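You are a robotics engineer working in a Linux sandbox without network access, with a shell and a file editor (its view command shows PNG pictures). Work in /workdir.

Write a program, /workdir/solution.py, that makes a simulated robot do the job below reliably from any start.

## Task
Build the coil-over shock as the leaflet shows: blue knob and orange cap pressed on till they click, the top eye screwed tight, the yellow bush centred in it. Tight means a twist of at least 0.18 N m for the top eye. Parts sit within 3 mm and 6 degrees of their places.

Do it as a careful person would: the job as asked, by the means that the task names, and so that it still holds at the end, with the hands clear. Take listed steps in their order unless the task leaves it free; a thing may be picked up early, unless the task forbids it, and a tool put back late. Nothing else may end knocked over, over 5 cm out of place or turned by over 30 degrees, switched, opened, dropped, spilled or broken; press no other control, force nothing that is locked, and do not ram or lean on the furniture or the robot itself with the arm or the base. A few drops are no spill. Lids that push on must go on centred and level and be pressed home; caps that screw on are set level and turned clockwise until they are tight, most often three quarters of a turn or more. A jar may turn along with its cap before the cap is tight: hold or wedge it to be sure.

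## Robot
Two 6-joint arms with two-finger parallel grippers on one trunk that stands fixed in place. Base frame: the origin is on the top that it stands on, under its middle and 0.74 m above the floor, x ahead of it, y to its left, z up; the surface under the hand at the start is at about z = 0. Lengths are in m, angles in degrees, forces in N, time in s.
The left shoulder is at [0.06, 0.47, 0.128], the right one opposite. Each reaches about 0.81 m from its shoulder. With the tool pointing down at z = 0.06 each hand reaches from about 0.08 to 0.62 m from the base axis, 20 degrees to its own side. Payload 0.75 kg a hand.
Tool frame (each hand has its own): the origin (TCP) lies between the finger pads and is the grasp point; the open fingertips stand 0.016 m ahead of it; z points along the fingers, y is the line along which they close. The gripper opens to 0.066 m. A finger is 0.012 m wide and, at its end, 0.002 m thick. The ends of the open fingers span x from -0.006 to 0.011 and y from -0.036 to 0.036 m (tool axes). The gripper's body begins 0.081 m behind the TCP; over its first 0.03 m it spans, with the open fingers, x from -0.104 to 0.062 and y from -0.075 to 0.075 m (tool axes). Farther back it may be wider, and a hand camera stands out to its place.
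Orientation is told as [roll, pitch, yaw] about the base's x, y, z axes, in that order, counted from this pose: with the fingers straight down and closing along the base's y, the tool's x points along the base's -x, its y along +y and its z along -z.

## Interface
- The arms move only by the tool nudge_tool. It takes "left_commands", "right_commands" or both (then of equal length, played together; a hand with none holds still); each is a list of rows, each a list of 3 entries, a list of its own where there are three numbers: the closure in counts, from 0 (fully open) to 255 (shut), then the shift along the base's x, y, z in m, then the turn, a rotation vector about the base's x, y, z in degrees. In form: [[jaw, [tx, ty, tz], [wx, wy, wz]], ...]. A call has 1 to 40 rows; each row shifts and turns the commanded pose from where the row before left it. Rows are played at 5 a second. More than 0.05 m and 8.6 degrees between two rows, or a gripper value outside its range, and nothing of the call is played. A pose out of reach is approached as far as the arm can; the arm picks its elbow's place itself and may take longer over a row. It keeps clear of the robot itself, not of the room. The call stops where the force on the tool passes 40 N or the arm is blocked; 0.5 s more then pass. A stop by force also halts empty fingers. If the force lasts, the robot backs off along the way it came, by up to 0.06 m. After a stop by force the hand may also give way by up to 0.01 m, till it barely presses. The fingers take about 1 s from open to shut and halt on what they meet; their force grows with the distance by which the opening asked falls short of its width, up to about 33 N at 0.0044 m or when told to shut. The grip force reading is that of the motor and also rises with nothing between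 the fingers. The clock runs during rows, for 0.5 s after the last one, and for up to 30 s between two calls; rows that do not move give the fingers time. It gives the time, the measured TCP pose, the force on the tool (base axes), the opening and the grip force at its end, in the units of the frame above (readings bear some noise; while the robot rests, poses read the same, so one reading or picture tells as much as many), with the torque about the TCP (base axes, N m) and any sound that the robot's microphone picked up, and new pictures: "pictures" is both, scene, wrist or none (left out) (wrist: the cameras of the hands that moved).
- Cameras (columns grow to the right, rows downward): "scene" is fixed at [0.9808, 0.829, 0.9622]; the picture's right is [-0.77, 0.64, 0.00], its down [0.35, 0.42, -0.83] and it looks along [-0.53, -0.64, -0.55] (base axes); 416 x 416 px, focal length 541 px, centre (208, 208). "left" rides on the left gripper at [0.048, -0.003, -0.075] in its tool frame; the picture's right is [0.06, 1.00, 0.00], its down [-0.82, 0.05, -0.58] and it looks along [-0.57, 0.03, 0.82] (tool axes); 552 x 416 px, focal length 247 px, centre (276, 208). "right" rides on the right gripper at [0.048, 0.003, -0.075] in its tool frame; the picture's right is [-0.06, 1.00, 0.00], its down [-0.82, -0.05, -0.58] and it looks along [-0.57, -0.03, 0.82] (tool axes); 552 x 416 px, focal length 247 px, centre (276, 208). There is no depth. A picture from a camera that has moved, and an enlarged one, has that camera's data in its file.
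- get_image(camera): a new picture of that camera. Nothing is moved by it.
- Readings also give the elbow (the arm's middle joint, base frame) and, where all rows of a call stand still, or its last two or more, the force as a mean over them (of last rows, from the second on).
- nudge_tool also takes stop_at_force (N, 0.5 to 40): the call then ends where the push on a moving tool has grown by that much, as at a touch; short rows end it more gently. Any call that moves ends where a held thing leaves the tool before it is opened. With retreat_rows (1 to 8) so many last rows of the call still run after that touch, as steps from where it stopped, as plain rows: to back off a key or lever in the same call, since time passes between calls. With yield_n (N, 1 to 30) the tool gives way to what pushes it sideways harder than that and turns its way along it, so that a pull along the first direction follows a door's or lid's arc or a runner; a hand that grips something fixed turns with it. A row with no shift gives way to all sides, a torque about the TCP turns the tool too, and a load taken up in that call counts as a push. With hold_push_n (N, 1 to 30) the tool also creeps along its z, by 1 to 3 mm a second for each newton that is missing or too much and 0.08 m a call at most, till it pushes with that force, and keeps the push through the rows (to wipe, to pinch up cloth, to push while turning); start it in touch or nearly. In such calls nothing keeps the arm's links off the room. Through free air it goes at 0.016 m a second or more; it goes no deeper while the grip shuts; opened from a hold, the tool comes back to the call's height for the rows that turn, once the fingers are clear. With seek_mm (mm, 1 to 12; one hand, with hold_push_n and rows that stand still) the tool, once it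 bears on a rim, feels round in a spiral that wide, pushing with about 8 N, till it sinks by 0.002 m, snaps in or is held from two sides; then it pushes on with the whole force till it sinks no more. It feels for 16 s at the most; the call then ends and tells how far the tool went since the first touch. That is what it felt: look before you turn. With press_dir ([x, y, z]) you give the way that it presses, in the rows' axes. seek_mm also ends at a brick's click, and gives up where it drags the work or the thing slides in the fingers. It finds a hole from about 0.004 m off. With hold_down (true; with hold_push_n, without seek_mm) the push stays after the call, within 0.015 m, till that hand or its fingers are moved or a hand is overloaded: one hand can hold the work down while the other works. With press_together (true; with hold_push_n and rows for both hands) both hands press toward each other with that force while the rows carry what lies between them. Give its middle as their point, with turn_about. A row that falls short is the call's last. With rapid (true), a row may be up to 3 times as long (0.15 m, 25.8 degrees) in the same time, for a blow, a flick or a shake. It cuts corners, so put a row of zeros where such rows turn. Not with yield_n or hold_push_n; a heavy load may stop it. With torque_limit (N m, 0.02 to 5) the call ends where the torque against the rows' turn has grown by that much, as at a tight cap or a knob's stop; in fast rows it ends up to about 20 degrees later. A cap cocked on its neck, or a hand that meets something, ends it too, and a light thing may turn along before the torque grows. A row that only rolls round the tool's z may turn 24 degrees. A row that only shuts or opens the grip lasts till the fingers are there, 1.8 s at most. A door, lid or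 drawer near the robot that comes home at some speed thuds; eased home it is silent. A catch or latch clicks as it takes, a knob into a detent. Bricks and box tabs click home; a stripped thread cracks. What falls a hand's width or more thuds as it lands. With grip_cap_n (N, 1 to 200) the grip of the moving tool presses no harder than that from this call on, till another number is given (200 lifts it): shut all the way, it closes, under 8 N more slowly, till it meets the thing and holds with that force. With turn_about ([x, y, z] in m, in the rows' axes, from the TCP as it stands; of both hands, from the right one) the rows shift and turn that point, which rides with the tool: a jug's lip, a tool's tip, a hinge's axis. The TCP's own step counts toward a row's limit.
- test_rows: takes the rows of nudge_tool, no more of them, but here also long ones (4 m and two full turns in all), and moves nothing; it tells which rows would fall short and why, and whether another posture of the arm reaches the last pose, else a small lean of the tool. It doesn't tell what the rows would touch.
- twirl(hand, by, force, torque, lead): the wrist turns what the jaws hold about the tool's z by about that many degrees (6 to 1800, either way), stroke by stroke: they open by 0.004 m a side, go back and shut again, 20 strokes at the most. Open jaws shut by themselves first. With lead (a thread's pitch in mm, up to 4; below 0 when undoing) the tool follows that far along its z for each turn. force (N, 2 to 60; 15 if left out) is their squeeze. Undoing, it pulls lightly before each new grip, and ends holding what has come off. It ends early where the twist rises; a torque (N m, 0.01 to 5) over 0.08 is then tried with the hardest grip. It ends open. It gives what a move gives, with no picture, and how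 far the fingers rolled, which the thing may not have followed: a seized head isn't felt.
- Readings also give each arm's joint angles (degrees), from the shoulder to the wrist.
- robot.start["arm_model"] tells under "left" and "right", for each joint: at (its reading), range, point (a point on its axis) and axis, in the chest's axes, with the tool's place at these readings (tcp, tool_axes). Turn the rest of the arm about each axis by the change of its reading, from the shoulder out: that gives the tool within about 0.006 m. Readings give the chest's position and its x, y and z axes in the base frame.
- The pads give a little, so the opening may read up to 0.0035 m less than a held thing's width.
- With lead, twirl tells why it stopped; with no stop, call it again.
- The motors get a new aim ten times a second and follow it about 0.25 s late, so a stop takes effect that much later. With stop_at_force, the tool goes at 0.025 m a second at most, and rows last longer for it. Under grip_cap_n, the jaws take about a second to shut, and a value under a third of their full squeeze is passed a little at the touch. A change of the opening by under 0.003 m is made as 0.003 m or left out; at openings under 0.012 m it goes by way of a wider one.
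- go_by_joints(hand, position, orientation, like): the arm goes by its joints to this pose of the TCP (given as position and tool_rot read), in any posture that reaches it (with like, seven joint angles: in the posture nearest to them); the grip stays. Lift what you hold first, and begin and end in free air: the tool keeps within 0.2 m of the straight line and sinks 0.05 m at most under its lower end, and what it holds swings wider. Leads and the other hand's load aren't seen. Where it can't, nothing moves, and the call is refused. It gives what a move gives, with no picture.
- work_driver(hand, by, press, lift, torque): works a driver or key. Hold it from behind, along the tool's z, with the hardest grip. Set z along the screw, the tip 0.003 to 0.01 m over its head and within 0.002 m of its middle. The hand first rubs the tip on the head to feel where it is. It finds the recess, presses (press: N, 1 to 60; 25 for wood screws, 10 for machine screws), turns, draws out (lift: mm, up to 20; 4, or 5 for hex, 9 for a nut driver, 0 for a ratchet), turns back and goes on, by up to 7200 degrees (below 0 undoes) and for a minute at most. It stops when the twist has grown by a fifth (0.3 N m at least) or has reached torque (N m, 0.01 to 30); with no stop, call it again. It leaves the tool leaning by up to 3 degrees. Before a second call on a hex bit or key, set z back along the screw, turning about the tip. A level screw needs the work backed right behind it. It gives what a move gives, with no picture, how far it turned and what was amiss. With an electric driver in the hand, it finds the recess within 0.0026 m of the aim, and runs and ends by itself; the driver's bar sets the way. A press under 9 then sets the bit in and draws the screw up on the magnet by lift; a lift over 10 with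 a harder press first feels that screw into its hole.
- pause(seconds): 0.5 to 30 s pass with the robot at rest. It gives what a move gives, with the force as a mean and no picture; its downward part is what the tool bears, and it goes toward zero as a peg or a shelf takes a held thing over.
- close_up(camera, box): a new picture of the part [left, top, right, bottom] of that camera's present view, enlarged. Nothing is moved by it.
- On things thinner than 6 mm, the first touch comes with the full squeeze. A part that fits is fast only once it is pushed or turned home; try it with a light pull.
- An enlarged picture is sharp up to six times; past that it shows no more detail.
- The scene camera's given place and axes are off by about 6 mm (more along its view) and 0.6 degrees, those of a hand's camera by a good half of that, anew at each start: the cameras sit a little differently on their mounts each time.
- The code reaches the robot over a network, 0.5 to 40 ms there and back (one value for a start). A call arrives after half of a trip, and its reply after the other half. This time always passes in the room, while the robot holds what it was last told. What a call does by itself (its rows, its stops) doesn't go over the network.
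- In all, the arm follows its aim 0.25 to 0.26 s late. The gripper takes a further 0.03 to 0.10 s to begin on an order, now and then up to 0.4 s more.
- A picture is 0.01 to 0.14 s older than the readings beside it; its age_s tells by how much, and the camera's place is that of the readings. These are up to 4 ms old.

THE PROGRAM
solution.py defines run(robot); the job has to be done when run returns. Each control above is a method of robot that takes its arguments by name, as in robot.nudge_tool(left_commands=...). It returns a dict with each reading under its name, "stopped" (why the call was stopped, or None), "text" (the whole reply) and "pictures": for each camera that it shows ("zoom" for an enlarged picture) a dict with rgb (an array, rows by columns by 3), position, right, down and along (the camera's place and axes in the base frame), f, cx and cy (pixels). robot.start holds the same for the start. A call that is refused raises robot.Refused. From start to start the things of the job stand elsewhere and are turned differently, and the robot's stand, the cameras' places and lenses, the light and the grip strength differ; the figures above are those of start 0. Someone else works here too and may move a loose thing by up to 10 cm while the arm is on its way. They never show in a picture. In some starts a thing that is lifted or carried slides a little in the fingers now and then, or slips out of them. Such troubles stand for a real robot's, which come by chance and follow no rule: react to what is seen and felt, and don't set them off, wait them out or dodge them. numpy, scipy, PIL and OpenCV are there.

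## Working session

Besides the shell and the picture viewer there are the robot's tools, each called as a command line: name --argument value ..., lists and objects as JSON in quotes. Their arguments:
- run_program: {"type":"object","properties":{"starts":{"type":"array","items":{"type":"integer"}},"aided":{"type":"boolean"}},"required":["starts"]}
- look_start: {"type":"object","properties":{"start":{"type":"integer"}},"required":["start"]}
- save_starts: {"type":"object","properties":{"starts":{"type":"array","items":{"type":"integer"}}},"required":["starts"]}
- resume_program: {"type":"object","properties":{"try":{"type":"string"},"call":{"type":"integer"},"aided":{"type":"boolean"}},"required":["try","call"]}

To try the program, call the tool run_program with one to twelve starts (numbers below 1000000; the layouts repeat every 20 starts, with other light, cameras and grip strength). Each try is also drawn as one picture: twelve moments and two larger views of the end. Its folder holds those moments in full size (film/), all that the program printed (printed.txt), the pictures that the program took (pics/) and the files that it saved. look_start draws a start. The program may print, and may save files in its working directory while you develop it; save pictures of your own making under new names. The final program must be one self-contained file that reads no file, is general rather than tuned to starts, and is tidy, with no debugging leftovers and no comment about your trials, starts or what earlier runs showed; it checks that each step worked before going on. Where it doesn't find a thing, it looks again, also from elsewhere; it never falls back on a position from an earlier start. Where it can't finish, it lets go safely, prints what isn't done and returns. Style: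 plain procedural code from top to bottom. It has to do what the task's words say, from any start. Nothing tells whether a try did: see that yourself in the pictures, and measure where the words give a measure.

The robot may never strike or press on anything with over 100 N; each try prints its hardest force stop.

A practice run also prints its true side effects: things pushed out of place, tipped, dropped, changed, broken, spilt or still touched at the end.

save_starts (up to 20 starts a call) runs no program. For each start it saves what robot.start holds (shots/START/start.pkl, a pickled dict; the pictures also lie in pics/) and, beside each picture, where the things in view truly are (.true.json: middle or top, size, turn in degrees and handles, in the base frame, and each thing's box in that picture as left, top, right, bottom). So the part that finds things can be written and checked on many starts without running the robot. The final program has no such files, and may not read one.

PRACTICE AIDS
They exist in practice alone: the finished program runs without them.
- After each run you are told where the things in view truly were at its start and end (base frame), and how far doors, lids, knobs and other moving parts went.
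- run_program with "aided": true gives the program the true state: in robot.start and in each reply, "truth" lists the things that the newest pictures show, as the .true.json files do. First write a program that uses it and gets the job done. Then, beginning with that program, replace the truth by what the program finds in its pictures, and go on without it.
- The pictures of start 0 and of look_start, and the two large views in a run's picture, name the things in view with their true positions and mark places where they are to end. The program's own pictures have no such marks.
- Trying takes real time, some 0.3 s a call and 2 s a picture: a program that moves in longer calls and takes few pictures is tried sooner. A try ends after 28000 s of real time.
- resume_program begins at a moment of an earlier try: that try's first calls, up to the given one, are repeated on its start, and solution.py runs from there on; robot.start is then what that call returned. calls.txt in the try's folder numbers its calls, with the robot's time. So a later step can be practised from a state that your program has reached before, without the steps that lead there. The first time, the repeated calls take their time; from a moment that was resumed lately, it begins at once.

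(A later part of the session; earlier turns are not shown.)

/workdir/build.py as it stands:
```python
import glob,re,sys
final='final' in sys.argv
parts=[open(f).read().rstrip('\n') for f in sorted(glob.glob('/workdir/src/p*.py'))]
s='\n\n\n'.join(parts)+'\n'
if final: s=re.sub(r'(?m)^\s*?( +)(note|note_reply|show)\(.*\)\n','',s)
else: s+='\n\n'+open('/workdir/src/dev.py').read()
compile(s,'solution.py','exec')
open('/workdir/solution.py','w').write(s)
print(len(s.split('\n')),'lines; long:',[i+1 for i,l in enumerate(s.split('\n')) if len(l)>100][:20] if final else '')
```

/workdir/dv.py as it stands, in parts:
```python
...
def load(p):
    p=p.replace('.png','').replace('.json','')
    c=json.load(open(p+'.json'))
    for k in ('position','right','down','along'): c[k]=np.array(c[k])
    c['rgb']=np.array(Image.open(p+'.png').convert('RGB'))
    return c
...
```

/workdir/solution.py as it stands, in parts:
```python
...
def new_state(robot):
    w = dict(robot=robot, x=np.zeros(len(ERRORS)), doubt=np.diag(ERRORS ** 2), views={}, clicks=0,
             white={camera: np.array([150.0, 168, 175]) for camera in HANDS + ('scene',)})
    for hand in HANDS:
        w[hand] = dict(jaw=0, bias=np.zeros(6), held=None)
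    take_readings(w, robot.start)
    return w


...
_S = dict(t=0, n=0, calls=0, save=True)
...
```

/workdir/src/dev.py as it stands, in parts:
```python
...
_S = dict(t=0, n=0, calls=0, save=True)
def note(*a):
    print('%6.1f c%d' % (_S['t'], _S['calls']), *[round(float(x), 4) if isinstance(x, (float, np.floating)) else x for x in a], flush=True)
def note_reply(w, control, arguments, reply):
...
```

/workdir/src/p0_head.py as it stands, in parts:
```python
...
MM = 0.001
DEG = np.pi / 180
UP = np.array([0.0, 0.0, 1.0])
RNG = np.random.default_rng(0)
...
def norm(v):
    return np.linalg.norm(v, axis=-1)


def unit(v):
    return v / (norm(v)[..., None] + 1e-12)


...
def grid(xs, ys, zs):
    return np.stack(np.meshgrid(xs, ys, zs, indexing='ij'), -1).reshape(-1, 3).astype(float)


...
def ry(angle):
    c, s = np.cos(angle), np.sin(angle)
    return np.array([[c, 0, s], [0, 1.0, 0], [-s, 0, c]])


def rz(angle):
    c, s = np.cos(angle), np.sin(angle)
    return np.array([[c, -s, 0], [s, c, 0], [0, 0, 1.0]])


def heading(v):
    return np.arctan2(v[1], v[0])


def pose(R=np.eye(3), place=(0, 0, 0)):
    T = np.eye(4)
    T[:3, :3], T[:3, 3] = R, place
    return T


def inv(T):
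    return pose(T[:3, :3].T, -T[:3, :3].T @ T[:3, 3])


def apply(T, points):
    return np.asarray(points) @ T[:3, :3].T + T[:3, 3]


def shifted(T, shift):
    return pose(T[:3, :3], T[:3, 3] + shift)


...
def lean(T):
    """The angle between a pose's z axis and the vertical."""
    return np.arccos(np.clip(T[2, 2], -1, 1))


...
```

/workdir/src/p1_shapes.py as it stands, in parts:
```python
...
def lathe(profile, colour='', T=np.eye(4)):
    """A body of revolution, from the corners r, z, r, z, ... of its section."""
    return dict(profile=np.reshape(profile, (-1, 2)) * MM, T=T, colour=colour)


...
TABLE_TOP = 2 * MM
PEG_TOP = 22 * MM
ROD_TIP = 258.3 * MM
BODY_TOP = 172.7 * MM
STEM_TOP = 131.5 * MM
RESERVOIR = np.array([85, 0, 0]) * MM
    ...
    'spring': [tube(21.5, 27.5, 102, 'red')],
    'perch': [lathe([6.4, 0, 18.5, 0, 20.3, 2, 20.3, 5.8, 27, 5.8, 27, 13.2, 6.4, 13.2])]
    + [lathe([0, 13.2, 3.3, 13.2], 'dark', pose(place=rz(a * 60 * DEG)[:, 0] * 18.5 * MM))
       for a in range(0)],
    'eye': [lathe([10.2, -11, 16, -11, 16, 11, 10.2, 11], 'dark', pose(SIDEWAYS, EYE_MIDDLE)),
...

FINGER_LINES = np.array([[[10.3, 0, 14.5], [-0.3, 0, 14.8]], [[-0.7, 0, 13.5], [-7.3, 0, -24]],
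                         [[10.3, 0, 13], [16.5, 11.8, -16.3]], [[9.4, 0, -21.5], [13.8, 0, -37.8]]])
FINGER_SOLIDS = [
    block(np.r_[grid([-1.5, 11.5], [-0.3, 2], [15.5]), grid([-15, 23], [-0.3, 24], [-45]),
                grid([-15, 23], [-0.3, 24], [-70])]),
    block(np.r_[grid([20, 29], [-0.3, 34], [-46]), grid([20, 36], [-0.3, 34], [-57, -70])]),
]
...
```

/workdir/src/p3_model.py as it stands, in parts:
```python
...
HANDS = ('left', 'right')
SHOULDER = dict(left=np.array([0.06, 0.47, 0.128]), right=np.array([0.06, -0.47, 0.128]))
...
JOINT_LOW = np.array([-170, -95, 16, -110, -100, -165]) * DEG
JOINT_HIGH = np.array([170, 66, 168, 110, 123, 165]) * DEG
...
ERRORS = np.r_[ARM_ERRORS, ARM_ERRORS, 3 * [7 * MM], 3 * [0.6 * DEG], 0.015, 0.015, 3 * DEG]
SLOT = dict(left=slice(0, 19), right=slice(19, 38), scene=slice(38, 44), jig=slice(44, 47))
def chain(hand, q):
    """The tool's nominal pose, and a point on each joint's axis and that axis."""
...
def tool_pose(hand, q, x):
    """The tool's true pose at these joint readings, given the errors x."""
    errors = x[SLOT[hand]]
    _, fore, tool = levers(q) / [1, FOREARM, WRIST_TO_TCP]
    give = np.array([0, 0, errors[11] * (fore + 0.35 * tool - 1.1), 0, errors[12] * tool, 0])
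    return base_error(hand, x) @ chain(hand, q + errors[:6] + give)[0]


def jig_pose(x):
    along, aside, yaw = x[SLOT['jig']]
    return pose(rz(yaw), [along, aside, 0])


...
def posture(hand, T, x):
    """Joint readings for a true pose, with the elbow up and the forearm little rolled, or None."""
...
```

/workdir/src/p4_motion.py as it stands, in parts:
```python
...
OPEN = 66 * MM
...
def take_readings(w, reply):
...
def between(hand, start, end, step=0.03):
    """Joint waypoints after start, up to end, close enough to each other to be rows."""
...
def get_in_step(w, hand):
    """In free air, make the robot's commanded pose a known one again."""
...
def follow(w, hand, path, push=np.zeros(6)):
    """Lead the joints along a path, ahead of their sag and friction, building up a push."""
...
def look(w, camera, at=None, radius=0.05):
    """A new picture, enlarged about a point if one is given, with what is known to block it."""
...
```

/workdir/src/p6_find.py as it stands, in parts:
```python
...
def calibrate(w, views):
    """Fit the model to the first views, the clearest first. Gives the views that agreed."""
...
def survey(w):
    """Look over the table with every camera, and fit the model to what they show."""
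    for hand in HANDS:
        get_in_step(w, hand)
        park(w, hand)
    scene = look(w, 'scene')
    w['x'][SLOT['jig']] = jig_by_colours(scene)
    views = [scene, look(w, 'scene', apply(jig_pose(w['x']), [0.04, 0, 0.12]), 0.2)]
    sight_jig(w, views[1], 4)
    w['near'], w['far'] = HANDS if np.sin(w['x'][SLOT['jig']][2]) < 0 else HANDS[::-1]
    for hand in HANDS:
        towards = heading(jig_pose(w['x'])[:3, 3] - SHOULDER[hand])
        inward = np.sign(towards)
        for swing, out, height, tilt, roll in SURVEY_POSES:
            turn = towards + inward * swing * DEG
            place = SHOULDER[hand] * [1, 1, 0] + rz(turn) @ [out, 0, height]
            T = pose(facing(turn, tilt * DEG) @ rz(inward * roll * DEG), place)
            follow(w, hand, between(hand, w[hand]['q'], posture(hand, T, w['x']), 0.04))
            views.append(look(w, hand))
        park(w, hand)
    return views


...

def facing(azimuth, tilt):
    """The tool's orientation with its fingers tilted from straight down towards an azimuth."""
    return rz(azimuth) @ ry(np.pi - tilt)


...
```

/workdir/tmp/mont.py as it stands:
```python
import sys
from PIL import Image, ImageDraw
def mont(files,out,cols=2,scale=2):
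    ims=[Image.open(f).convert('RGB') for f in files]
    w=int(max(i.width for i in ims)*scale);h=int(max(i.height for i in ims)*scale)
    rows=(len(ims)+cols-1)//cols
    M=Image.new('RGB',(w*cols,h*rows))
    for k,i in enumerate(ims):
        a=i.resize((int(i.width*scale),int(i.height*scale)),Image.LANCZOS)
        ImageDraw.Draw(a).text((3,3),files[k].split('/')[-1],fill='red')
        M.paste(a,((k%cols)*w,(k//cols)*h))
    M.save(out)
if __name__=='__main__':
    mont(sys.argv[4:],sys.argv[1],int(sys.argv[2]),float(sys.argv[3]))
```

View /workdir/tmp/a.png

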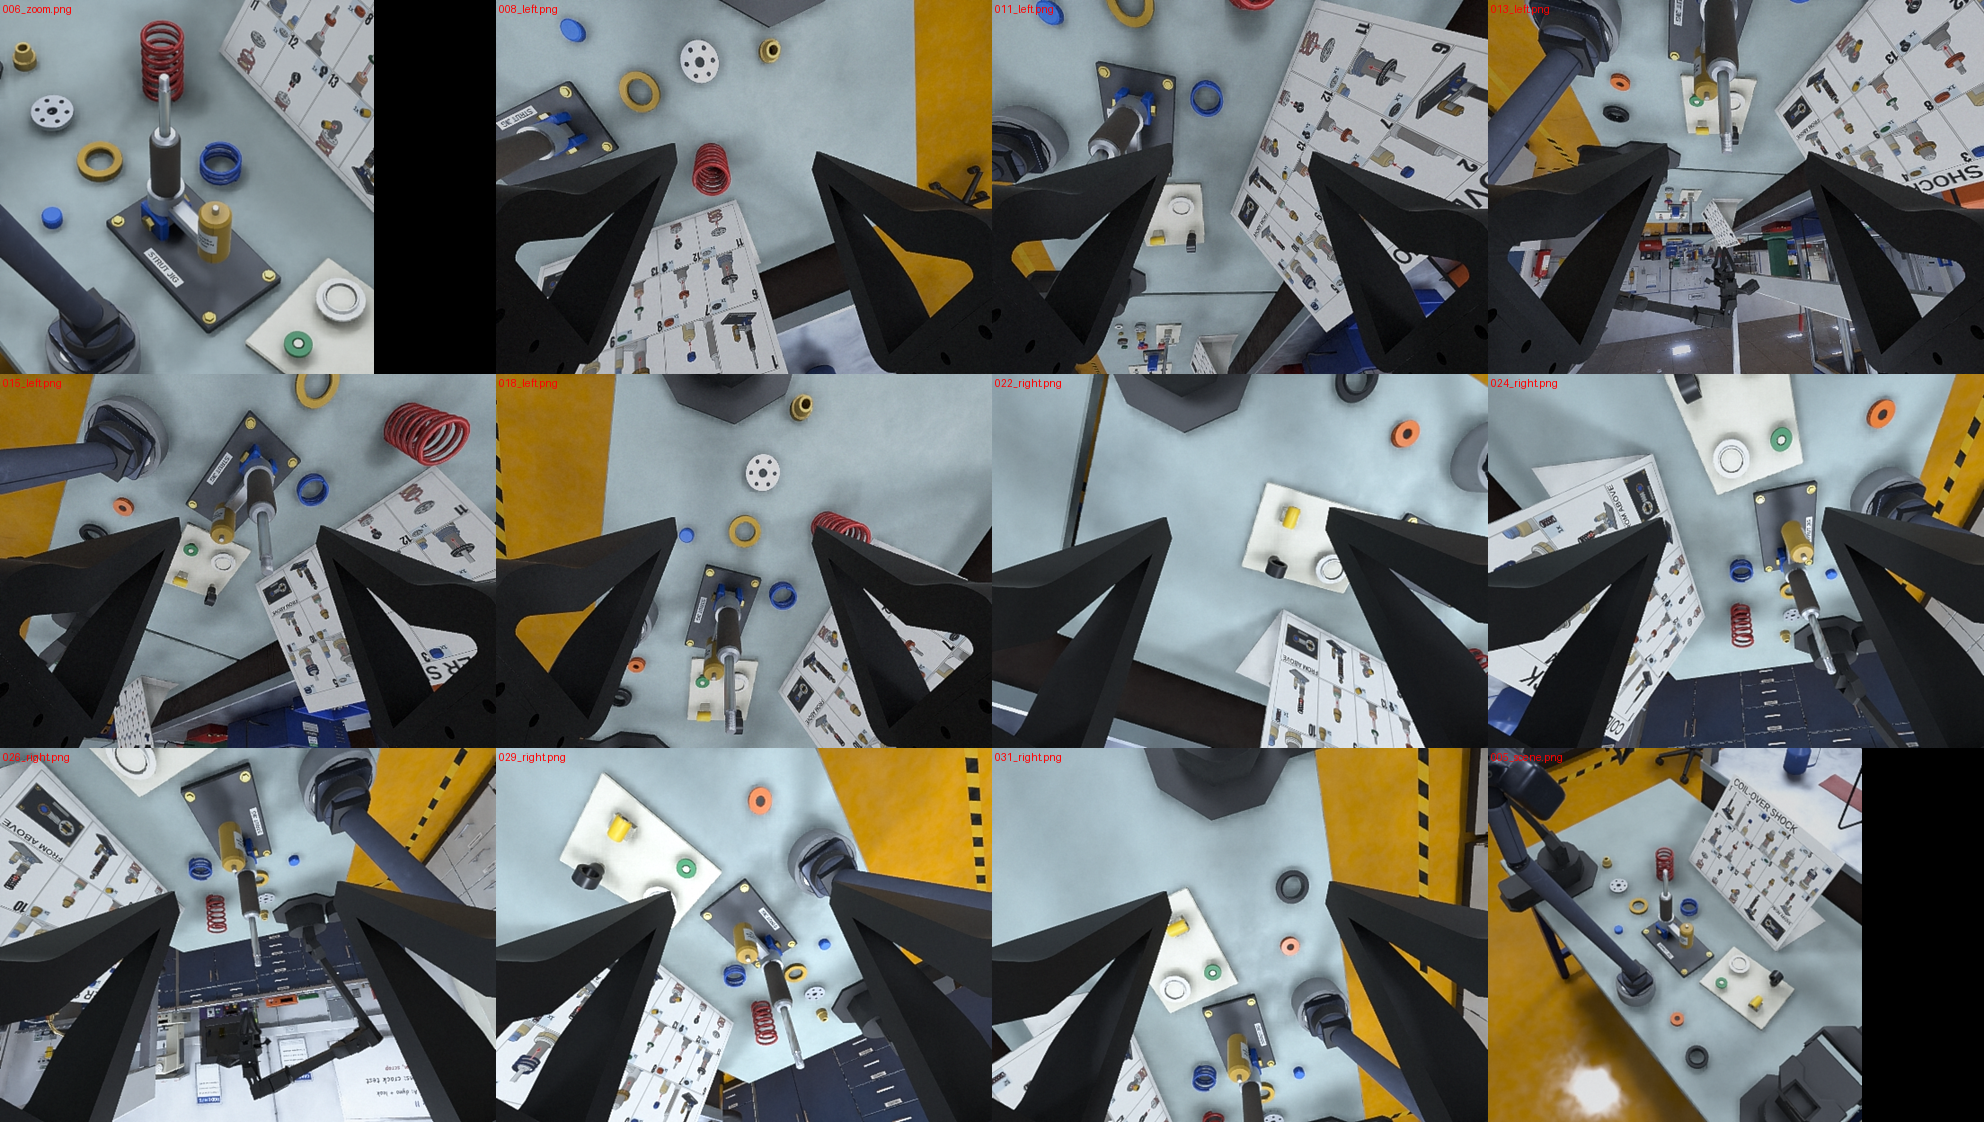

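```bash
cd /workdir && python3 - <<'E'
import pickle,numpy as np
np.set_printoptions(precision=3,suppress=True,linewidth=200)
L=pickle.load(open('tmp/layouts.pkl','rb'))
print(type(L[0]), L[0].keys() if hasattr(L[0],'keys') else len(L[0]))
v=L[0]
for k in v: print(k, str(v[k])[:300])
import collections
R=collections.defaultdict(list)
for s in L:
    th=L[s]['things'] if 'things' in L[s] else None
    for n,t in (th.items() if isinstance(th,dict) else [(t['name'],t) for t in th]):
        R[n].append(t['centre'][:2])
for n in R:
    a=np.array(R[n]); print(n,a.min(0),a.max(0),abs(a[:,1]).min())
E
```

```text
<class 'dict'> dict_keys(['things', 'post', 'side'])
things {'preload ring': {'name': 'preload ring', 'centre': [0.315, -0.33, 0.006], 'size': [0.056, 0.056, 0.012], 'yaw': 99.0, 'tilt': 0, 'foot_top_z': [0.0, 0.012]}, 'thrust seat': {'name': 'thrust seat', 'centre': [0.014, 0.165, 0.027], 'size': [0.055, 0.055, 0.009], 'yaw': 87.0, 'tilt': 0, 'foot_top_z': 
post [ 0.13 -0.1 ]
side 1.0
preload ring [-0.009 -0.385] [0.319 0.332] 0.188
thrust seat [ 0.006 -0.269] [0.295 0.203] 0.12
helper spring [ 0.041 -0.237] [0.289 0.188] 0.007
spring coupler [-0.002 -0.337] [0.366 0.272] 0.197
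travel packer [ 0.082 -0.284] [0.219 0.207] 0.132
bump cone [ 0.034 -0.41 ] [0.273 0.418] 0.192
main spring [-0.005 -0.327] [0.361 0.277] 0.098
top perch [ 0.091 -0.329] [0.283 0.316] 0.158
eye bush [ 0.067 -0.377] [0.234 0.297] 0.229
body cap [-0.004 -0.255] [0.331 0.173] 0.025
top eye [-0.013 -0.368] [0.313 0.303] 0.216
adjuster knob [-0.032 -0.297] [0.327 0.21 ] 0.066
spring board [ 0.11  -0.319] [0.266 0.238] 0.174
leaflet [ 0.411 -0.051] [0.503 0.121] 0.004
```

```bash
cd /workdir && cat > src/p5_plan.py <<'E'
# ---------------------------------------------------------------------------------------------
# Keeping clear: routes and grasps
# ---------------------------------------------------------------------------------------------

def skin(solids, step):
    """Points along the edges of convex solids."""
    lines = [line for solid in solids for line in solid['lines']]
    return np.vstack([np.linspace(a, b, int(norm(b - a) / step) + 2) for a, b in lines])


FINGER_SKIN = skin(FINGER_SOLIDS, 12 * MM)
PALM_SKIN = np.r_[
    grid([-24, 0, 24], np.linspace(-75, 75, 15), [-68, -111]),
    grid([45, 62], np.linspace(-30, 30, 6), [-81, -105, -130]),
    grid([-45, -65], np.linspace(-25, 25, 6), [-84, -110, -135]),
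    grid([-85, -104], np.linspace(-25, 25, 6), [-93, -115, -135])] * MM
POLE = np.array([-0.12, 0, 1.0])


def facing(azimuth, tilt):
    """The tool's orientation with its fingers tilted from straight down towards an azimuth."""
    return rz(azimuth) @ ry(np.pi - tilt)


def surroundings(w, but=()):
    """What stands about: upright cylinders (x, y, radius, top), the jig, the leaflet's distance."""
    jig = jig_pose(w['x'])
    flask = apply(jig, RESERVOIR)
    posts = [[*jig[:2, 3], r, top] for r, top in ((0.03, 0.052), (0.021, 0.083),
                                                  (0.0165, BODY_TOP), (0.006, ROD_TIP))]
    posts += [[*flask[:2], 0.018, 0.123], [*flask[:2], 0.004, STEM_TOP], [0, 0, 0.052, 0.06],
              [*(flask + jig[:3, 3])[:2] / 2, 0.025, 0.078]]
    posts += [[*SHOULDER[hand][:2], r, top] for hand in HANDS for r, top in ((0.11, 0.025),
                                                                             (0.075, 0.17))]
    posts += [[*peg, 0.075, BOARD_TOP] for peg in w['pegs'].values()]
    posts += [[*peg, PARTS[name]['peg'], 0.027] for name, peg in w['pegs'].items()
              if name not in but]
    for name, T in {**w['loose'], **w['mounted']}.items():
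        if name not in but:
            ends = apply(T, np.outer([0, 0.5, 1], UP) * PARTS[name]['height'])
            radius = PARTS[name]['radius']
            posts += [[*end[:2], radius, ends[:, 2].max() + radius * np.sin(lean(T))]
                      for end in (ends if lean(T) > 10 * DEG else ends[:1])]
    return dict(posts=np.array(posts), jig=inv(jig), leaflet=w['leaflet'])


def room_for(around, points, floor=True):
    """How far each point is from its surroundings."""
    posts, local = around['posts'], apply(around['jig'], points)
    x, y, z = points.T[:, :, None]
    gaps = [np.maximum(np.hypot(x - posts[:, 0], y - posts[:, 1]) - posts[:, 2],
                       z - posts[:, 3]).min(1),
            (abs(local - [0.048, 0, 0]) - [0.095, 0.055, 0.014]).max(1),
            np.maximum(0.86 * (around['leaflet'] + 0.6 * local[:, 2] - local[:, 1]),
                       local[:, 2] - 0.275),
            norm(np.cross(points, unit(POLE))) - 0.03]
    return np.min(gaps + floor * [points[:, 2]], 0)


def clearance(w, around, hand, q, width, load=None, floor=True):
    """How far the arm, and the points of a load given in its tool frame, are from all else."""
    T = tool_pose(hand, q, w['x'])
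    finger = FINGER_SKIN + [0, width / 2, 0]
    points = np.r_[finger, finger * [1, -1, 1], PALM_SKIN, np.zeros((0, 3)) if load is None else load]
    _, _, elbow, wrist, _, _ = chain(hand, q)[1]
    links = np.r_[np.linspace(elbow, wrist, 8), np.linspace(wrist, apply(T, -0.12 * UP), 4)]
    return min(room_for(around, apply(T, points), floor).min(), room_for(around, links).min() - 0.04)


def load_points(name, grip):
    """The outline of a held part, in the tool frame."""
    part = PARTS[name]
    rim = np.array([rz(a)[:, 0] for a in np.arange(16) * np.pi / 8]) * part['radius']
    levels = np.linspace(0, part['height'], 2 + int(part['height'] / 0.03))
    return apply(grip, np.vstack([rim + level * UP for level in levels]))


def route(w, hand, goal, margin=0.022):
    """Joint waypoints to a goal that keep clear of everything, or None."""
    arm, around = w[hand], surroundings(w)
    load = load_points(arm['held'], arm['grip']) if arm['held'] else None
    ends = np.array([arm['q'], goal])
    poses = [tool_pose(hand, q, w['x']) for q in ends]
    tight = [clearance(w, around, hand, q, arm['width'], load) - 3 * MM for q in ends]

    def is_clear(q):
        need = min(margin, *(tight + 0.1 * norm(ends - q)))
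        return clearance(w, around, hand, q, arm['width'], load) > need

    def raised(T, height):
        return posture(hand, shifted(T, UP * max(0, height - T[2, 3])), w['x'])

    plans = [[]] + [[raised(T, height) for T in poses] for height in (0.12, 0.2, 0.3, 0.36)]
    for i in range(150):
        mix = RNG.random()
        via = [mix, 1 - mix] @ ends + RNG.normal(size=6) * [0.4, 0.4, 0.3, 0.2, 0.4, 0.3]
        lifted = [raised(T, T[2, 3] + RNG.uniform(0, 0.15)) for T in poses]
        plans.append([lifted[0], np.clip(via, JOINT_LOW, JOINT_HIGH), lifted[1]])
    for plan in plans:
        stops = [arm['q']] + [q for q in plan if q is not None] + [goal]
        if all(map(is_clear, stops)):
            legs = [between(hand, a, b, 0.02) for a, b in zip(stops, stops[1:])]
            if all(is_clear(q) for leg in legs for q in leg):
                return [q for a, b in zip(stops, stops[1:]) for q in between(hand, a, b) + [b]]
    return None


def travel(w, hand, T):
    """Take the tool to a pose in free air. False if there is no way or it was stopped."""
    goal = posture(hand, T, w['x'])
    path = None if goal is None else route(w, hand, goal)
    note('travel', hand, T[:3, 3], 'NO WAY' if path is None else len(path))
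    if path is None:
        return False
    if not w[hand]['in step']:
        get_in_step(w, hand)
    w[hand]['bias'] = np.zeros(6)
    return follow(w, hand, path)


def park(w, hand):
    return travel(w, hand, pose(facing(0, 0), SHOULDER[hand] * [1, 1, 0] + [0.24, 0, 0.32]))


def grasp_pose(foot, azimuth, tilt, low):
    """The tool's pose with the fingertips beside an upright part, so high above its foot."""
    R = facing(azimuth, tilt)
    contact = R @ [(5 + 5 * np.clip(tilt / (30 * DEG), -1, 1)) * MM, 0, 15 * MM]
    lowest = (np.array([[-1, 0, 15.5], [11, 0, 15.5]]) @ R[2]).min() * MM
    return pose(R, foot + [-contact[0], -contact[1], low - lowest])


def best_approach(w, hand, pose_for, azimuths, heights, width, but, grip=None):
    """The azimuth at which the tool can move between the heights with most ease, and that ease."""
    around = surroundings(w, but)
    best = (None, -np.inf)
    for azimuth in azimuths:
        postures = [posture(hand, shifted(pose_for(azimuth), h * UP), w['x']) for h in heights]
        if any(q is None for q in postures) or np.ptp(postures, axis=0).max() > 100 * DEG:
            continue
        room = min(clearance(w, around, hand, q, width, floor=False) for q in postures)
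        strain = max(abs(q[3]) + abs(q[5]) / 2 + 3 * max(0, 0.6 - q[2]) for q in postures)
        ease = min(room / (12 * MM), 1) - 0.15 * strain
        if room > 3 * MM and ease > best[1]:
            best = (azimuth, ease)
    return best
E
python3 - <<'E'
import re
p='/workdir/src/p6_find.py'; s=open(p).read()
s=s[:s.index("\n\ndef facing")]
open(p,'w').write(s+'\n')
p='/workdir/src/dev.py'; s=open(p).read()
s=s.replace("flush=True)","file=_LOG, flush=True)").replace("def note(*a):","_LOG = open('log.txt', 'a') if _os.path.basename(_os.getcwd()) != 'workdir' else None\ndef note(*a):")
open(p,'w').write(s)
E
python3 tmp/mont.py tmp/a.png 1 1 runs/013_start3/film.png; python3 - <<'E'
from PIL import Image
import glob
print(glob.glob('/workdir/runs/00*/pics/*zoom*.png')[:60])
E
```

```text
['/workdir/runs/008_start10/pics/075_zoom.png', '/workdir/runs/008_start10/pics/021_zoom.png', '/workdir/runs/008_start10/pics/087_zoom.png', '/workdir/runs/008_start10/pics/033_zoom.png', '/workdir/runs/008_start10/pics/044_zoom.png', '/workdir/runs/008_start10/pics/052_zoom.png', '/workdir/runs/008_start10/pics/064_zoom.png', '/workdir/runs/008_start10/pics/081_zoom.png', '/workdir/runs/008_start10/pics/027_zoom.png', '/workdir/runs/008_start10/pics/069_zoom.png', '/workdir/runs/008_start10/pics/038_zoom.png', '/workdir/runs/008_start10/pics/006_zoom.png', '/workdir/runs/008_start10/pics/058_zoom.png', '/workdir/runs/008_start10/pics/010_zoom.png', '/workdir/runs/008_start10/pics/093_zoom.png', '/workdir/runs/008_start10/pics/003_zoom.png', '/workdir/runs/008_start10/pics/015_zoom.png', '/workdir/runs/009_start3/pics/004_zoom.png', '/workdir/runs/009_start3/pics/005_zoom.png', '/workdir/runs/009_start3/pics/006_zoom.png', '/workdir/runs/009_start0/pics/004_zoom.png', '/workdir/runs/009_start0/pics/005_zoom.png',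 '/workdir/runs/009_start0/pics/006_zoom.png', '/workdir/runs/006_start10/pics/009_zoom.png', '/workdir/runs/009_start17/pics/004_zoom.png', '/workdir/runs/009_start17/pics/005_zoom.png', '/workdir/runs/009_start17/pics/006_zoom.png', '/workdir/runs/005_start10/pics/011_zoom.png', '/workdir/runs/005_start10/pics/004_zoom.png', '/workdir/runs/005_start10/pics/008_zoom.png', '/workdir/runs/005_start10/pics/005_zoom.png', '/workdir/runs/005_start10/pics/012_zoom.png', '/workdir/runs/005_start10/pics/007_zoom.png', '/workdir/runs/005_start10/pics/009_zoom.png', '/workdir/runs/005_start10/pics/014_zoom.png', '/workdir/runs/005_start10/pics/016_zoom.png', '/workdir/runs/005_start10/pics/001_zoom.png', '/workdir/runs/005_start10/pics/006_zoom.png', '/workdir/runs/005_start10/pics/010_zoom.png', '/workdir/runs/005_start10/pics/013_zoom.png', '/workdir/runs/005_start10/pics/003_zoom.png', '/workdir/runs/005_start10/pics/002_zoom.png', '/workdir/runs/005_start10/pics/015_zoom.png', '/workdir/runs/009_start12/pics/004_zoom.png', '/workdir/runs/009_start12/pics/005_zoom.png', '/workdir/runs/009_start12/pics/006_zoom.png', '/workdir/runs/003_start3/pics/004_zoom.png', '/workdir/runs/003_start3/pics/008_zoom.png', '/workdir/runs/003_start3/pics/005_zoom.png', '/workdir/runs/003_start3/pics/007_zoom.png', '/workdir/runs/003_start3/pics/009_zoom.png', '/workdir/runs/003_start3/pics/001_zoom.png', '/workdir/runs/003_start3/pics/006_zoom.png', '/workdir/runs/003_start3/pics/003_zoom.png', '/workdir/runs/003_start3/pics/002_zoom.png']
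```

```bash
cd /workdir && python3 - <<'E'
p='/workdir/src/p1_shapes.py'; s=open(p).read()
s=s.replace("PEG_TOP = 22 * MM\n","BOARD_TOP = 12 * MM\nPEG_TOP = 22 * MM\n")
s=s.replace("""6.4, 13.2])]
    + [lathe([0, 13.2, 3.3, 13.2], 'dark', pose(place=rz(a * 60 * DEG)[:, 0] * 18.5 * MM))
       for a in range(0)],""","6.4, 13.2])],")
s=s.replace("""FINGER_LINES =""","""# For each part, in the leaflet's order: the arm that mounts it, the tilt of the fingers, and in
# millimetres its radius and height, its width in the grip, the height of the fingertips above its
# foot, the height of its foot when mounted, and the radius of the peg on which it is kept.
PARTS = {name: dict(arm=arm, tilt=tilt * DEG, **dict(zip(
    ('radius', 'height', 'width', 'low', 'level', 'peg'), np.array(sizes) * MM)))
    for name, arm, tilt, *sizes in [
        ('knob', 'far', 30, 12, 15, 24, 3.5, 122.5, 0),
        ('ring', 'near', 50, 28, 12, 55.4, 3, 82.6, 0),
        ('seat', 'far', 45, 27.5, 9, 54, -2.5, 94.6, 20),
        ('helper', 'near', 45, 26, 28, 52, 10, 98.6, 0),
        ('coupler', 'far', 45, 27.5, 18, 54.6, 3.5, 121, 0),
        ('cap', 'far', 30, 17, 12, 34, 3, 165.4, 0),
        ('packer', 'far', 30, 15.5, 5, 31, -2, 177.4, 9),
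        ('cone', 'near', 30, 15.5, 30, 31, 3, 182.4, 0),
        ('spring', 'near', 35, 27.5, 102, 55, 84, 133.6, 0),
        ('perch', 'near', 25, 27.5, 13, 54, 4, 229.8, 0),
        ('eye', 'far', 25, 17, 47, 22, 28, 243, 9),
        ('bush', 'far', 35, 19, 20, 20, 5, 264, 14)]}

FINGER_LINES =""")
open(p,'w').write(s)
E
cat > src/p9_run.py <<'E'
def new_state(robot):
    w = dict(robot=robot, x=np.zeros(len(ERRORS)), doubt=np.diag(ERRORS ** 2), views={}, clicks=0,
             white={camera: np.array([150.0, 168, 175]) for camera in HANDS + ('scene',)},
             loose={}, mounted={}, pegs={}, leaflet=0.15)
    for hand in HANDS:
        w[hand] = dict(jaw=0, bias=np.zeros(6), held=None)
    take_readings(w, robot.start)
    return w


def run(robot):
    import pickle
    w = new_state(robot)
    views = survey(w)
    agreed = calibrate(w, views)
    note('agreed', len(agreed), 'of', len(views), w['x'][SLOT['jig']])
    L = pickle.load(open('/workdir/tmp/layouts.pkl', 'rb'))[int(_os.getcwd().split('start')[-1]) % 20]['things']
    for name in PARTS:
        t = [t for n, t in L.items() if n.split()[-1] == name and n != 'helper spring' or n == 'helper spring' and name == 'helper'][0]
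        w['loose'][name] = pose(rz(t['yaw'] * DEG), [*t['centre'][:2], PEG_TOP * (PARTS[name]['peg'] > 0)])
        if PARTS[name]['peg']: w['pegs'][name] = w['loose'][name][:2, 3]
    w['leaflet'] = max(0.15, 0.06 + max(apply(inv(jig_pose(w['x'])), T[:3, 3])[1] for T in w['loose'].values()))
    close = []
    for hand, names in ((w['near'], ['knob', 'ring', 'helper', 'cone', 'spring', 'perch']), (w['far'], ['seat', 'coupler', 'cap', 'packer', 'eye', 'bush'])):
        for name in names:
            part, P = PARTS[name], w['loose'][name]
            for tilt, dz, offs in ([(part['tilt'], 0.035, np.arange(-150, 151, 15))] + ([(55 * DEG, 0.03, np.arange(-150, -30, 15)), (55 * DEG, 0.03, np.arange(30, 150, 15)), (55 * DEG, 0.03, np.arange(-30, 31, 15))] if name in ('spring', 'helper', 'eye', 'bush', 'seat') else [])):
                f = lambda az: shifted(grasp_pose(P[:3, 3], az, tilt, min(part['low'], 0.04 if tilt > 0.9 else 1)), rz(az)[:, 0] * -(0.05 if tilt > 0.9 else 0))
                az, ease = best_approach(w, hand, f, heading(P[:3, 3] - SHOULDER[hand]) + offs * DEG, [dz, dz + 0.02], OPEN, ())
                note(name, tilt / DEG, az, ease)
                if az is None or not travel(w, hand, shifted(f(az), [0, 0, dz + 0.003])): continue
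                v = look(w, hand); v['name'] = name; close.append(v)
                v = look(w, hand, apply(P, [0, 0, part['height'] / 2]), max(0.04, part['height'] * .7)); v['name'] = name; close.append(v)
        park(w, hand)
    for v in views + close: v['layers'] = {}; v['rgb'] = v['rgb'].astype(np.uint8)
    pickle.dump(dict(views=views, close=close, w={k: v for k, v in w.items() if k != 'robot'}), open('survey.pkl', 'wb'))
E
python3 - <<'E'
p='/workdir/src/p6_find.py'; s=open(p).read()
s=s.replace("""        get_in_step(w, hand)
        park(w, hand)
    scene""","""        park(w, hand)
    scene""")
s=s.replace("""            follow(w, hand, between(hand, w[hand]['q'], posture(hand, T, w['x']), 0.04))
            views.append(look(w, hand))""","""            if travel(w, hand, T):
                views.append(look(w, hand))""")
open(p,'w').write(s)
p='/workdir/src/p9_run.py'; s=open(p).read()
s=s.replace("w[hand] = dict(jaw=0, bias=np.zeros(6), held=None)","w[hand] = dict(jaw=0, bias=np.zeros(6), held=None, in_step=False)")
open(p,'w').write(s)
E
sed -i "s/\['in step'\]/['in_step']/g" src/p*.py; python3 build.py
```

```text
1104 lines; long: 
```

run_program --starts '[3,10]'

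```text
start 3: the program ran to its end; ended at 141 s after 63 calls; force stops 0; side effects: none; picture: runs/014_start3/film.png
truly, at the start (base frame, m): preload ring middle [0.166, 0.216, 0.006], turned -54.0 degrees; thrust seat middle [0.25, -0.12, 0.027], turned -81.0 degrees; helper spring middle [0.275, 0.116, 0.014], turned -81.0 degrees; spring coupler middle [0.003, -0.236, 0.009], turned -123.0 degrees; travel packer middle [0.175, -0.132, 0.025], turned -81.0 degrees; bump cone middle [0.19, 0.418, 0.015], turned -126.0 degrees; main spring middle [0.303, 0.266, 0.051], turned -96.0 degrees; top perch middle [0.164, 0.316, 0.007], turned -104.0 degrees; eye bush middle [0.202, -0.229, 0.032], turned -81.0 degrees; body cap middle [0.028, -0.133, 0.006], turned -94.0 degrees; top eye middle [0.281, -0.216, 0.046], turned -81.0 degrees; adjuster knob middle [0.071, 0.182, 0.008], turned -115.0 degrees; leaflet middle [0.48, 0.054, 0.133], turned -95.0 degrees; spring board middle [0.228, -0.174, 0.014], turned -81.0 degrees
truly, at the end (base frame, m): preload ring middle [0.166, 0.216, 0.006], turned -54.0 degrees; thrust seat middle [0.25, -0.12, 0.027], turned -81.0 degrees; helper spring middle [0.275, 0.116, 0.014], turned -81.0 degrees; spring coupler middle [0.003, -0.236, 0.009], turned -123.0 degrees; travel packer middle [0.175, -0.132, 0.025], turned -81.0 degrees; bump cone middle [0.19, 0.418, 0.015], turned -126.0 degrees; main spring middle [0.304, 0.265, 0.051], turned -96.0 degrees; top perch middle [0.164, 0.316, 0.007], turned -104.0 degrees; eye bush middle [0.202, -0.229, 0.032], turned -81.0 degrees; body cap middle [0.028, -0.133, 0.006], turned -94.0 degrees; top eye middle [0.281, -0.216, 0.046], turned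 -81.0 degrees; adjuster knob middle [0.071, 0.182, 0.008], turned -115.0 degrees; spring board middle [0.228, -0.174, 0.014], turned -81.0 degrees

start 10: the program ran to its end; ended at 180 s after 83 calls; force stops 0; side effects: none; picture: runs/014_start10/film.png
truly, at the start (base frame, m): preload ring middle [0.255, -0.313, 0.006], turned 120.0 degrees; thrust seat middle [0.072, 0.159, 0.027], turned 93.0 degrees; helper spring middle [0.141, -0.196, 0.014], turned 124.0 degrees; spring coupler middle [0.233, 0.272, 0.009], turned 73.0 degrees; travel packer middle [0.148, 0.163, 0.025], turned 93.0 degrees; bump cone middle [0.192, -0.404, 0.015], turned 76.0 degrees; main spring middle [0.053, -0.286, 0.051], turned 54.0 degrees; top perch middle [0.283, -0.181, 0.007], turned 87.0 degrees; eye bush middle [0.132, 0.262, 0.032], turned 93.0 degrees; body cap middle [0.237, 0.025, 0.006], turned 117.0 degrees; top eye middle [0.052, 0.258, 0.046], turned 93.0 degrees; adjuster knob middle [0.141, -0.297, 0.008], turned 75.0 degrees
truly, at the end (base frame, m): preload ring middle [0.255, -0.313, 0.006], turned 120.0 degrees; thrust seat middle [0.072, 0.159, 0.027], turned 93.0 degrees; helper spring middle [0.141, -0.196, 0.014], turned 124.0 degrees; spring coupler middle [0.233, 0.272, 0.009], turned 73.0 degrees; travel packer middle [0.148, 0.163, 0.025], turned 93.0 degrees; bump cone middle [0.192, -0.404, 0.015], turned 76.0 degrees; main spring middle [0.053, -0.286, 0.051], turned 54.0 degrees; top perch middle [0.283, -0.181, 0.007], turned 87.0 degrees; eye bush middle [0.132, 0.262, 0.032], turned 93.0 degrees; body cap middle [0.237, 0.025, 0.006], turned 117.0 degrees; top eye middle [0.052, 0.258, 0.046], turned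 93.0 degrees; adjuster knob middle [0.141, -0.297, 0.008], turned 75.0 degrees
```

```bash
cd /workdir && grep -v 'see#' runs/014_start3/log.txt | cut -c1-110 | tail -52; cat > tmp/ld.py <<'E'
import sys,pickle; sys.path.insert(0,'/workdir')
import os; os.chdir('/workdir')
from solution import *
import solution
from solution import _S
_S['save']=False
def load(r):
    d=pickle.load(open('/workdir/runs/%s/survey.pkl'%r,'rb'))
    for k in ('views','close'):
        for v in d.get(k,[]): v['rgb']=v['rgb'].astype(np.float32)
    return d
def sheet(ims,cols,f='/workdir/tmp/a.png',size=None):
    if size: ims=[cv2.resize(i,size,interpolation=cv2.INTER_AREA) for i in ims]
    h=max(i.shape[0] for i in ims); wd=max(i.shape[1] for i in ims)
    M=np.zeros((h*((len(ims)+cols-1)//cols),wd*cols,3),np.uint8)
    for k,i in enumerate(ims): M[k//cols*h:k//cols*h+i.shape[0],k%cols*wd:k%cols*wd+i.shape[1]]=i
    cv2.imwrite(f,M[...,::-1])
E
python3 - <<'E'
exec(open('/workdir/tmp/ld.py').read())
d=load('014_start10')
ims=[v['rgb'].astype(np.uint8)[::-1,::-1] for v in d['close'][1::2]]
print([v['name'] for v in d['close'][1::2]])
sheet(ims,5,size=(400,301))
E
```

```text
  54.1 c34 travel left [0.28 0.11 0.07] NO WAY
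  54.1 c34 helper 55.0 None -inf
  54.1 c34 helper 55.0 None -inf
  54.1 c34 helper 55.0 -0.7632 0.778
  54.1 c34 travel left [0.23 0.16 0.06] NO WAY
  54.1 c34 cone 30.0 1.9757 0.7656
  54.1 c34 travel left [0.19 0.42 0.06] 22
  59.9 c35 REPLY nudge_tool None left hand out of reach, approached as far as the arm can: row 19 (row 19: the
  59.9 c37 spring 35.0 -0.6984 0.9824
  59.9 c37 travel left [0.3  0.27 0.14] 34
  67.8 c40 spring 55.0 -1.7456 0.6622
  67.8 c40 travel left [0.31 0.32 0.09] 24
  73.7 c43 spring 55.0 1.6578 0.7463
  73.7 c43 travel left [0.31 0.21 0.09] 47
  81.5 c44 REPLY nudge_tool None left hand out of reach, approached as far as the arm can: row 35 (row 35: joi
  84.1 c47 spring 55.0 -0.1748 0.6328
  84.1 c47 travel left [0.25 0.28 0.09] 29
  92.0 c50 perch 25.0 0.0704 0.7908
  92.0 c50 travel left [0.17 0.32 0.06] NO WAY
  92.0 c50 travel left [0.3  0.47 0.32] 26
  99.1 c51 REPLY nudge_tool None left hand out of reach, approached as far as the arm can: row 29 (row 29: joi
  99.1 c51 seat 45.0 1.0735 0.9327
  99.1 c51 travel right [ 0.25 -0.12  0.08] 23
 104.5 c54 seat 55.0 0.0263 0.6543
 104.5 c54 travel right [ 0.19 -0.12  0.07] 28
 111.0 c57 seat 55.0 1.8589 0.6402
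 111.0 c57 travel right [ 0.27 -0.17  0.07] 41
 121.0 c61 seat 55.0 1.0735 0.9623
 121.0 c61 travel right [ 0.22 -0.17  0.07] NO WAY
 121.0 c61 coupler 45.0 4.1659 0.7502
 121.0 c61 travel right [ 0.   -0.23  0.06] NO WAY
 121.0 c61 cap 30.0 1.6655 0.9799
 121.0 c61 travel right [ 0.03 -0.13  0.06] NO WAY
 121.0 c61 packer 30.0 1.2428 0.9808
 121.0 c61 travel right [ 0.18 -0.13  0.08] NO WAY
 121.0 c61 eye 25.0 0.8548 0.9837
 121.0 c61 travel right [ 0.28 -0.21  0.11] NO WAY
 121.0 c61 eye 55.0 -1.5014 0.7254
 121.0 c61 travel right [ 0.28 -0.16  0.1 ] NO WAY
 121.0 c61 eye 55.0 1.902 0.6863
 121.0 c61 travel right [ 0.3  -0.27  0.1 ] NO WAY
 121.0 c61 eye 55.0 1.3784 0.6409
 121.0 c61 travel right [ 0.27 -0.27  0.1 ] NO WAY
 121.0 c61 bush 35.0 1.0383 0.9724
 121.0 c61 travel right [ 0.2  -0.23  0.08] NO WAY
 121.0 c61 bush 55.0 -1.056 0.7169
 121.0 c61 travel right [ 0.17 -0.18  0.08] NO WAY
 121.0 c61 bush 55.0 2.0855 0.682
 121.0 c61 travel right [ 0.23 -0.28  0.08] NO WAY
 121.0 c61 bush 55.0 1.5619 0.6398
 121.0 c61 travel right [ 0.2  -0.29  0.08] NO WAY
 121.0 c61 travel right [ 0.3  -0.47  0.32] 58
['knob', 'ring', 'helper', 'helper', 'helper', 'spring', 'spring', 'perch', 'seat', 'seat', 'coupler', 'cap', 'packer', 'eye', 'eye', 'bush', 'bush']
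```

View /workdir/tmp/a.png

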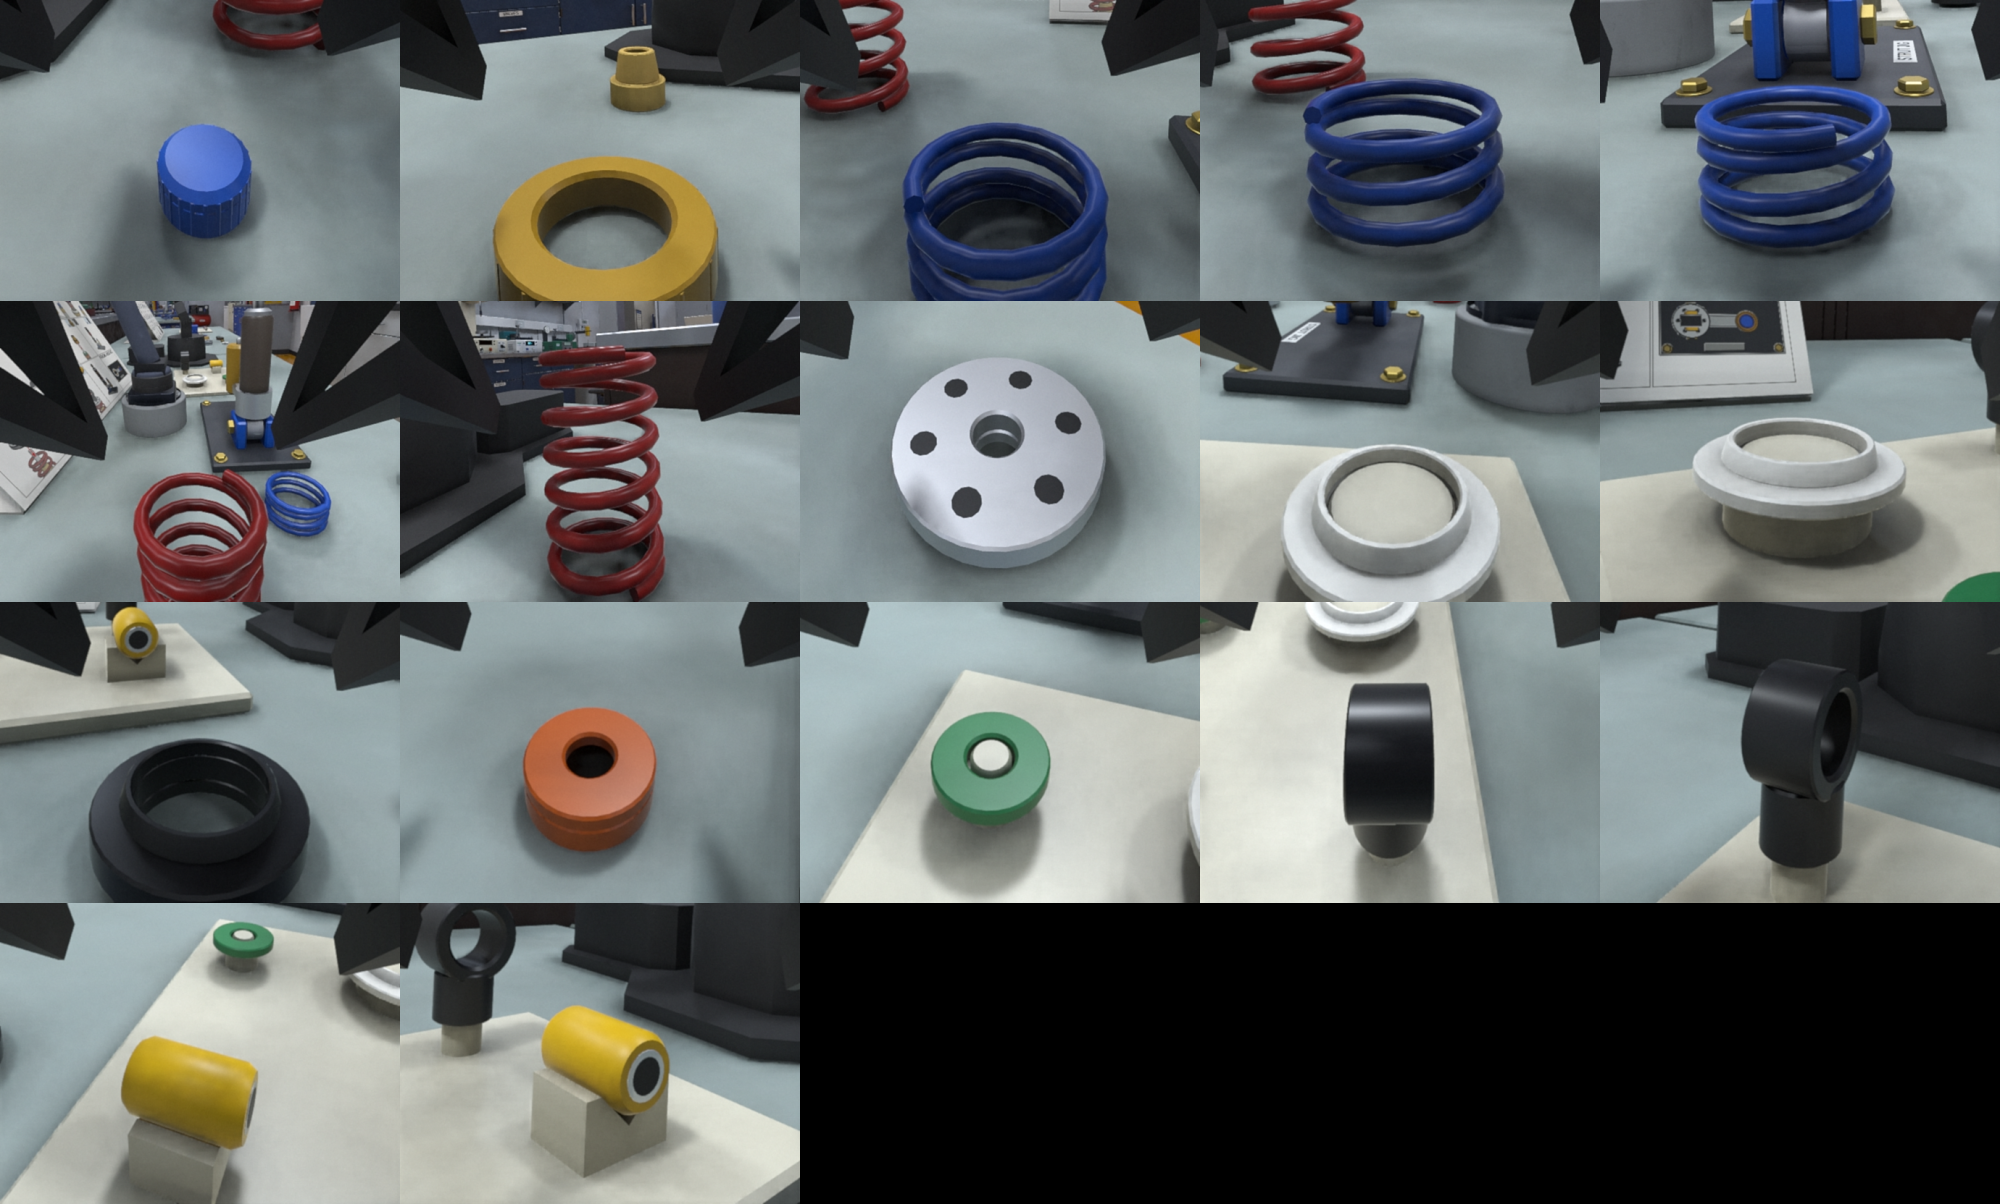

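```bash
cd /workdir && grep -h 'REPLY' runs/014_start*/log.txt | cut -c1-420; python3 - <<'E'
exec(open('/workdir/tmp/ld.py').read())
import pickle
s=pickle.load(open('/workdir/shots/0/start.pkl','rb'))
for j in s['arm_model']['left']['joints'] if 'joints' in s['arm_model']['left'] else s['arm_model']['left']: print(j)
E
```

```text
  59.9 c35 REPLY nudge_tool None left hand out of reach, approached as far as the arm can: row 19 (row 19: the arm would meet the robot's body; short by 0.005 m and 0.0 degrees)
  81.5 c44 REPLY nudge_tool None left hand out of reach, approached as far as the arm can: row 35 (row 35: joint 5 at its end (1 is at the shoulder); short by 0.007 m and 7.0 degrees)
  99.1 c51 REPLY nudge_tool None left hand out of reach, approached as far as the arm can: row 29 (row 29: joint 5 at its end (1 is at the shoulder); short by 0.017 m and 0.0 degrees)
at
range
point
axis
slides
tcp
tool_axes
```

```bash
cd /workdir && python3 - <<'E'
import pickle,numpy as np
s=pickle.load(open('/workdir/shots/0/start.pkl','rb'))
m=s['arm_model']['left']
print(m['range'], m['at']); print(s['arm_model']['right']['range'])
E
sed -n 28,52p runs/014_start3/calls.txt; grep -v 'see#' runs/014_start3/log.txt | cut -c1-110 | head -30 | tail -18
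```

```text
[[-175.0, 175.0], [-104.0, 70.0], [0.0, 0.0], [2.0, 178.0], [-175.0, 175.0], [-105.0, 126.0], [-175.0, 175.0]] [-0.13, -18.85, 0.0, 89.21, 0.08, 110.08, -0.24]
[[-175.0, 175.0], [-104.0, 70.0], [0.0, 0.0], [2.0, 178.0], [-175.0, 175.0], [-105.0, 126.0], [-175.0, 175.0]]
28 36.6 s nudge_tool
29 47.4 s nudge_tool
30 47.5 s get_image
31 47.5 s close_up
32 54.1 s nudge_tool
33 54.2 s get_image
34 54.2 s close_up
35 59.9 s nudge_tool
36 59.9 s get_image
37 59.9 s close_up
38 67.8 s nudge_tool
39 67.8 s get_image
40 67.8 s close_up
41 73.7 s nudge_tool
42 73.7 s get_image
43 73.8 s close_up
44 81.5 s nudge_tool
45 84.1 s nudge_tool
46 84.1 s get_image
47 84.2 s close_up
48 92.0 s nudge_tool
49 92.0 s get_image
50 92.1 s close_up
51 99.1 s nudge_tool
52 104.5 s nudge_tool
  30.9 c25 travel right [ 0.1  -0.27  0.3 ] 6
  33.0 c27 travel right [ 0.3  -0.47  0.32] 13
  36.6 c28 agreed 11 of 12 [ 0.17  0.09 -1.58]
  36.6 c28 knob 30.0 -1.5326 0.9825
  36.6 c28 travel left [0.07 0.18 0.06] 20
  47.4 c31 ring 50.0 0.3954 0.7076
  47.4 c31 travel left [0.16 0.21 0.06] 29
  54.1 c34 helper 45.0 1.593 0.76
  54.1 c34 travel left [0.28 0.11 0.07] NO WAY
  54.1 c34 helper 55.0 None -inf
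  54.1 c34 helper 55.0 None -inf
  54.1 c34 helper 55.0 -0.7632 0.778
  54.1 c34 travel left [0.23 0.16 0.06] NO WAY
  54.1 c34 cone 30.0 1.9757 0.7656
  54.1 c34 travel left [0.19 0.42 0.06] 22
  59.9 c35 REPLY nudge_tool None left hand out of reach, approached as far as the arm can: row 19 (row 19: the
  59.9 c37 spring 35.0 -0.6984 0.9824
  59.9 c37 travel left [0.3  0.27 0.14] 34
```

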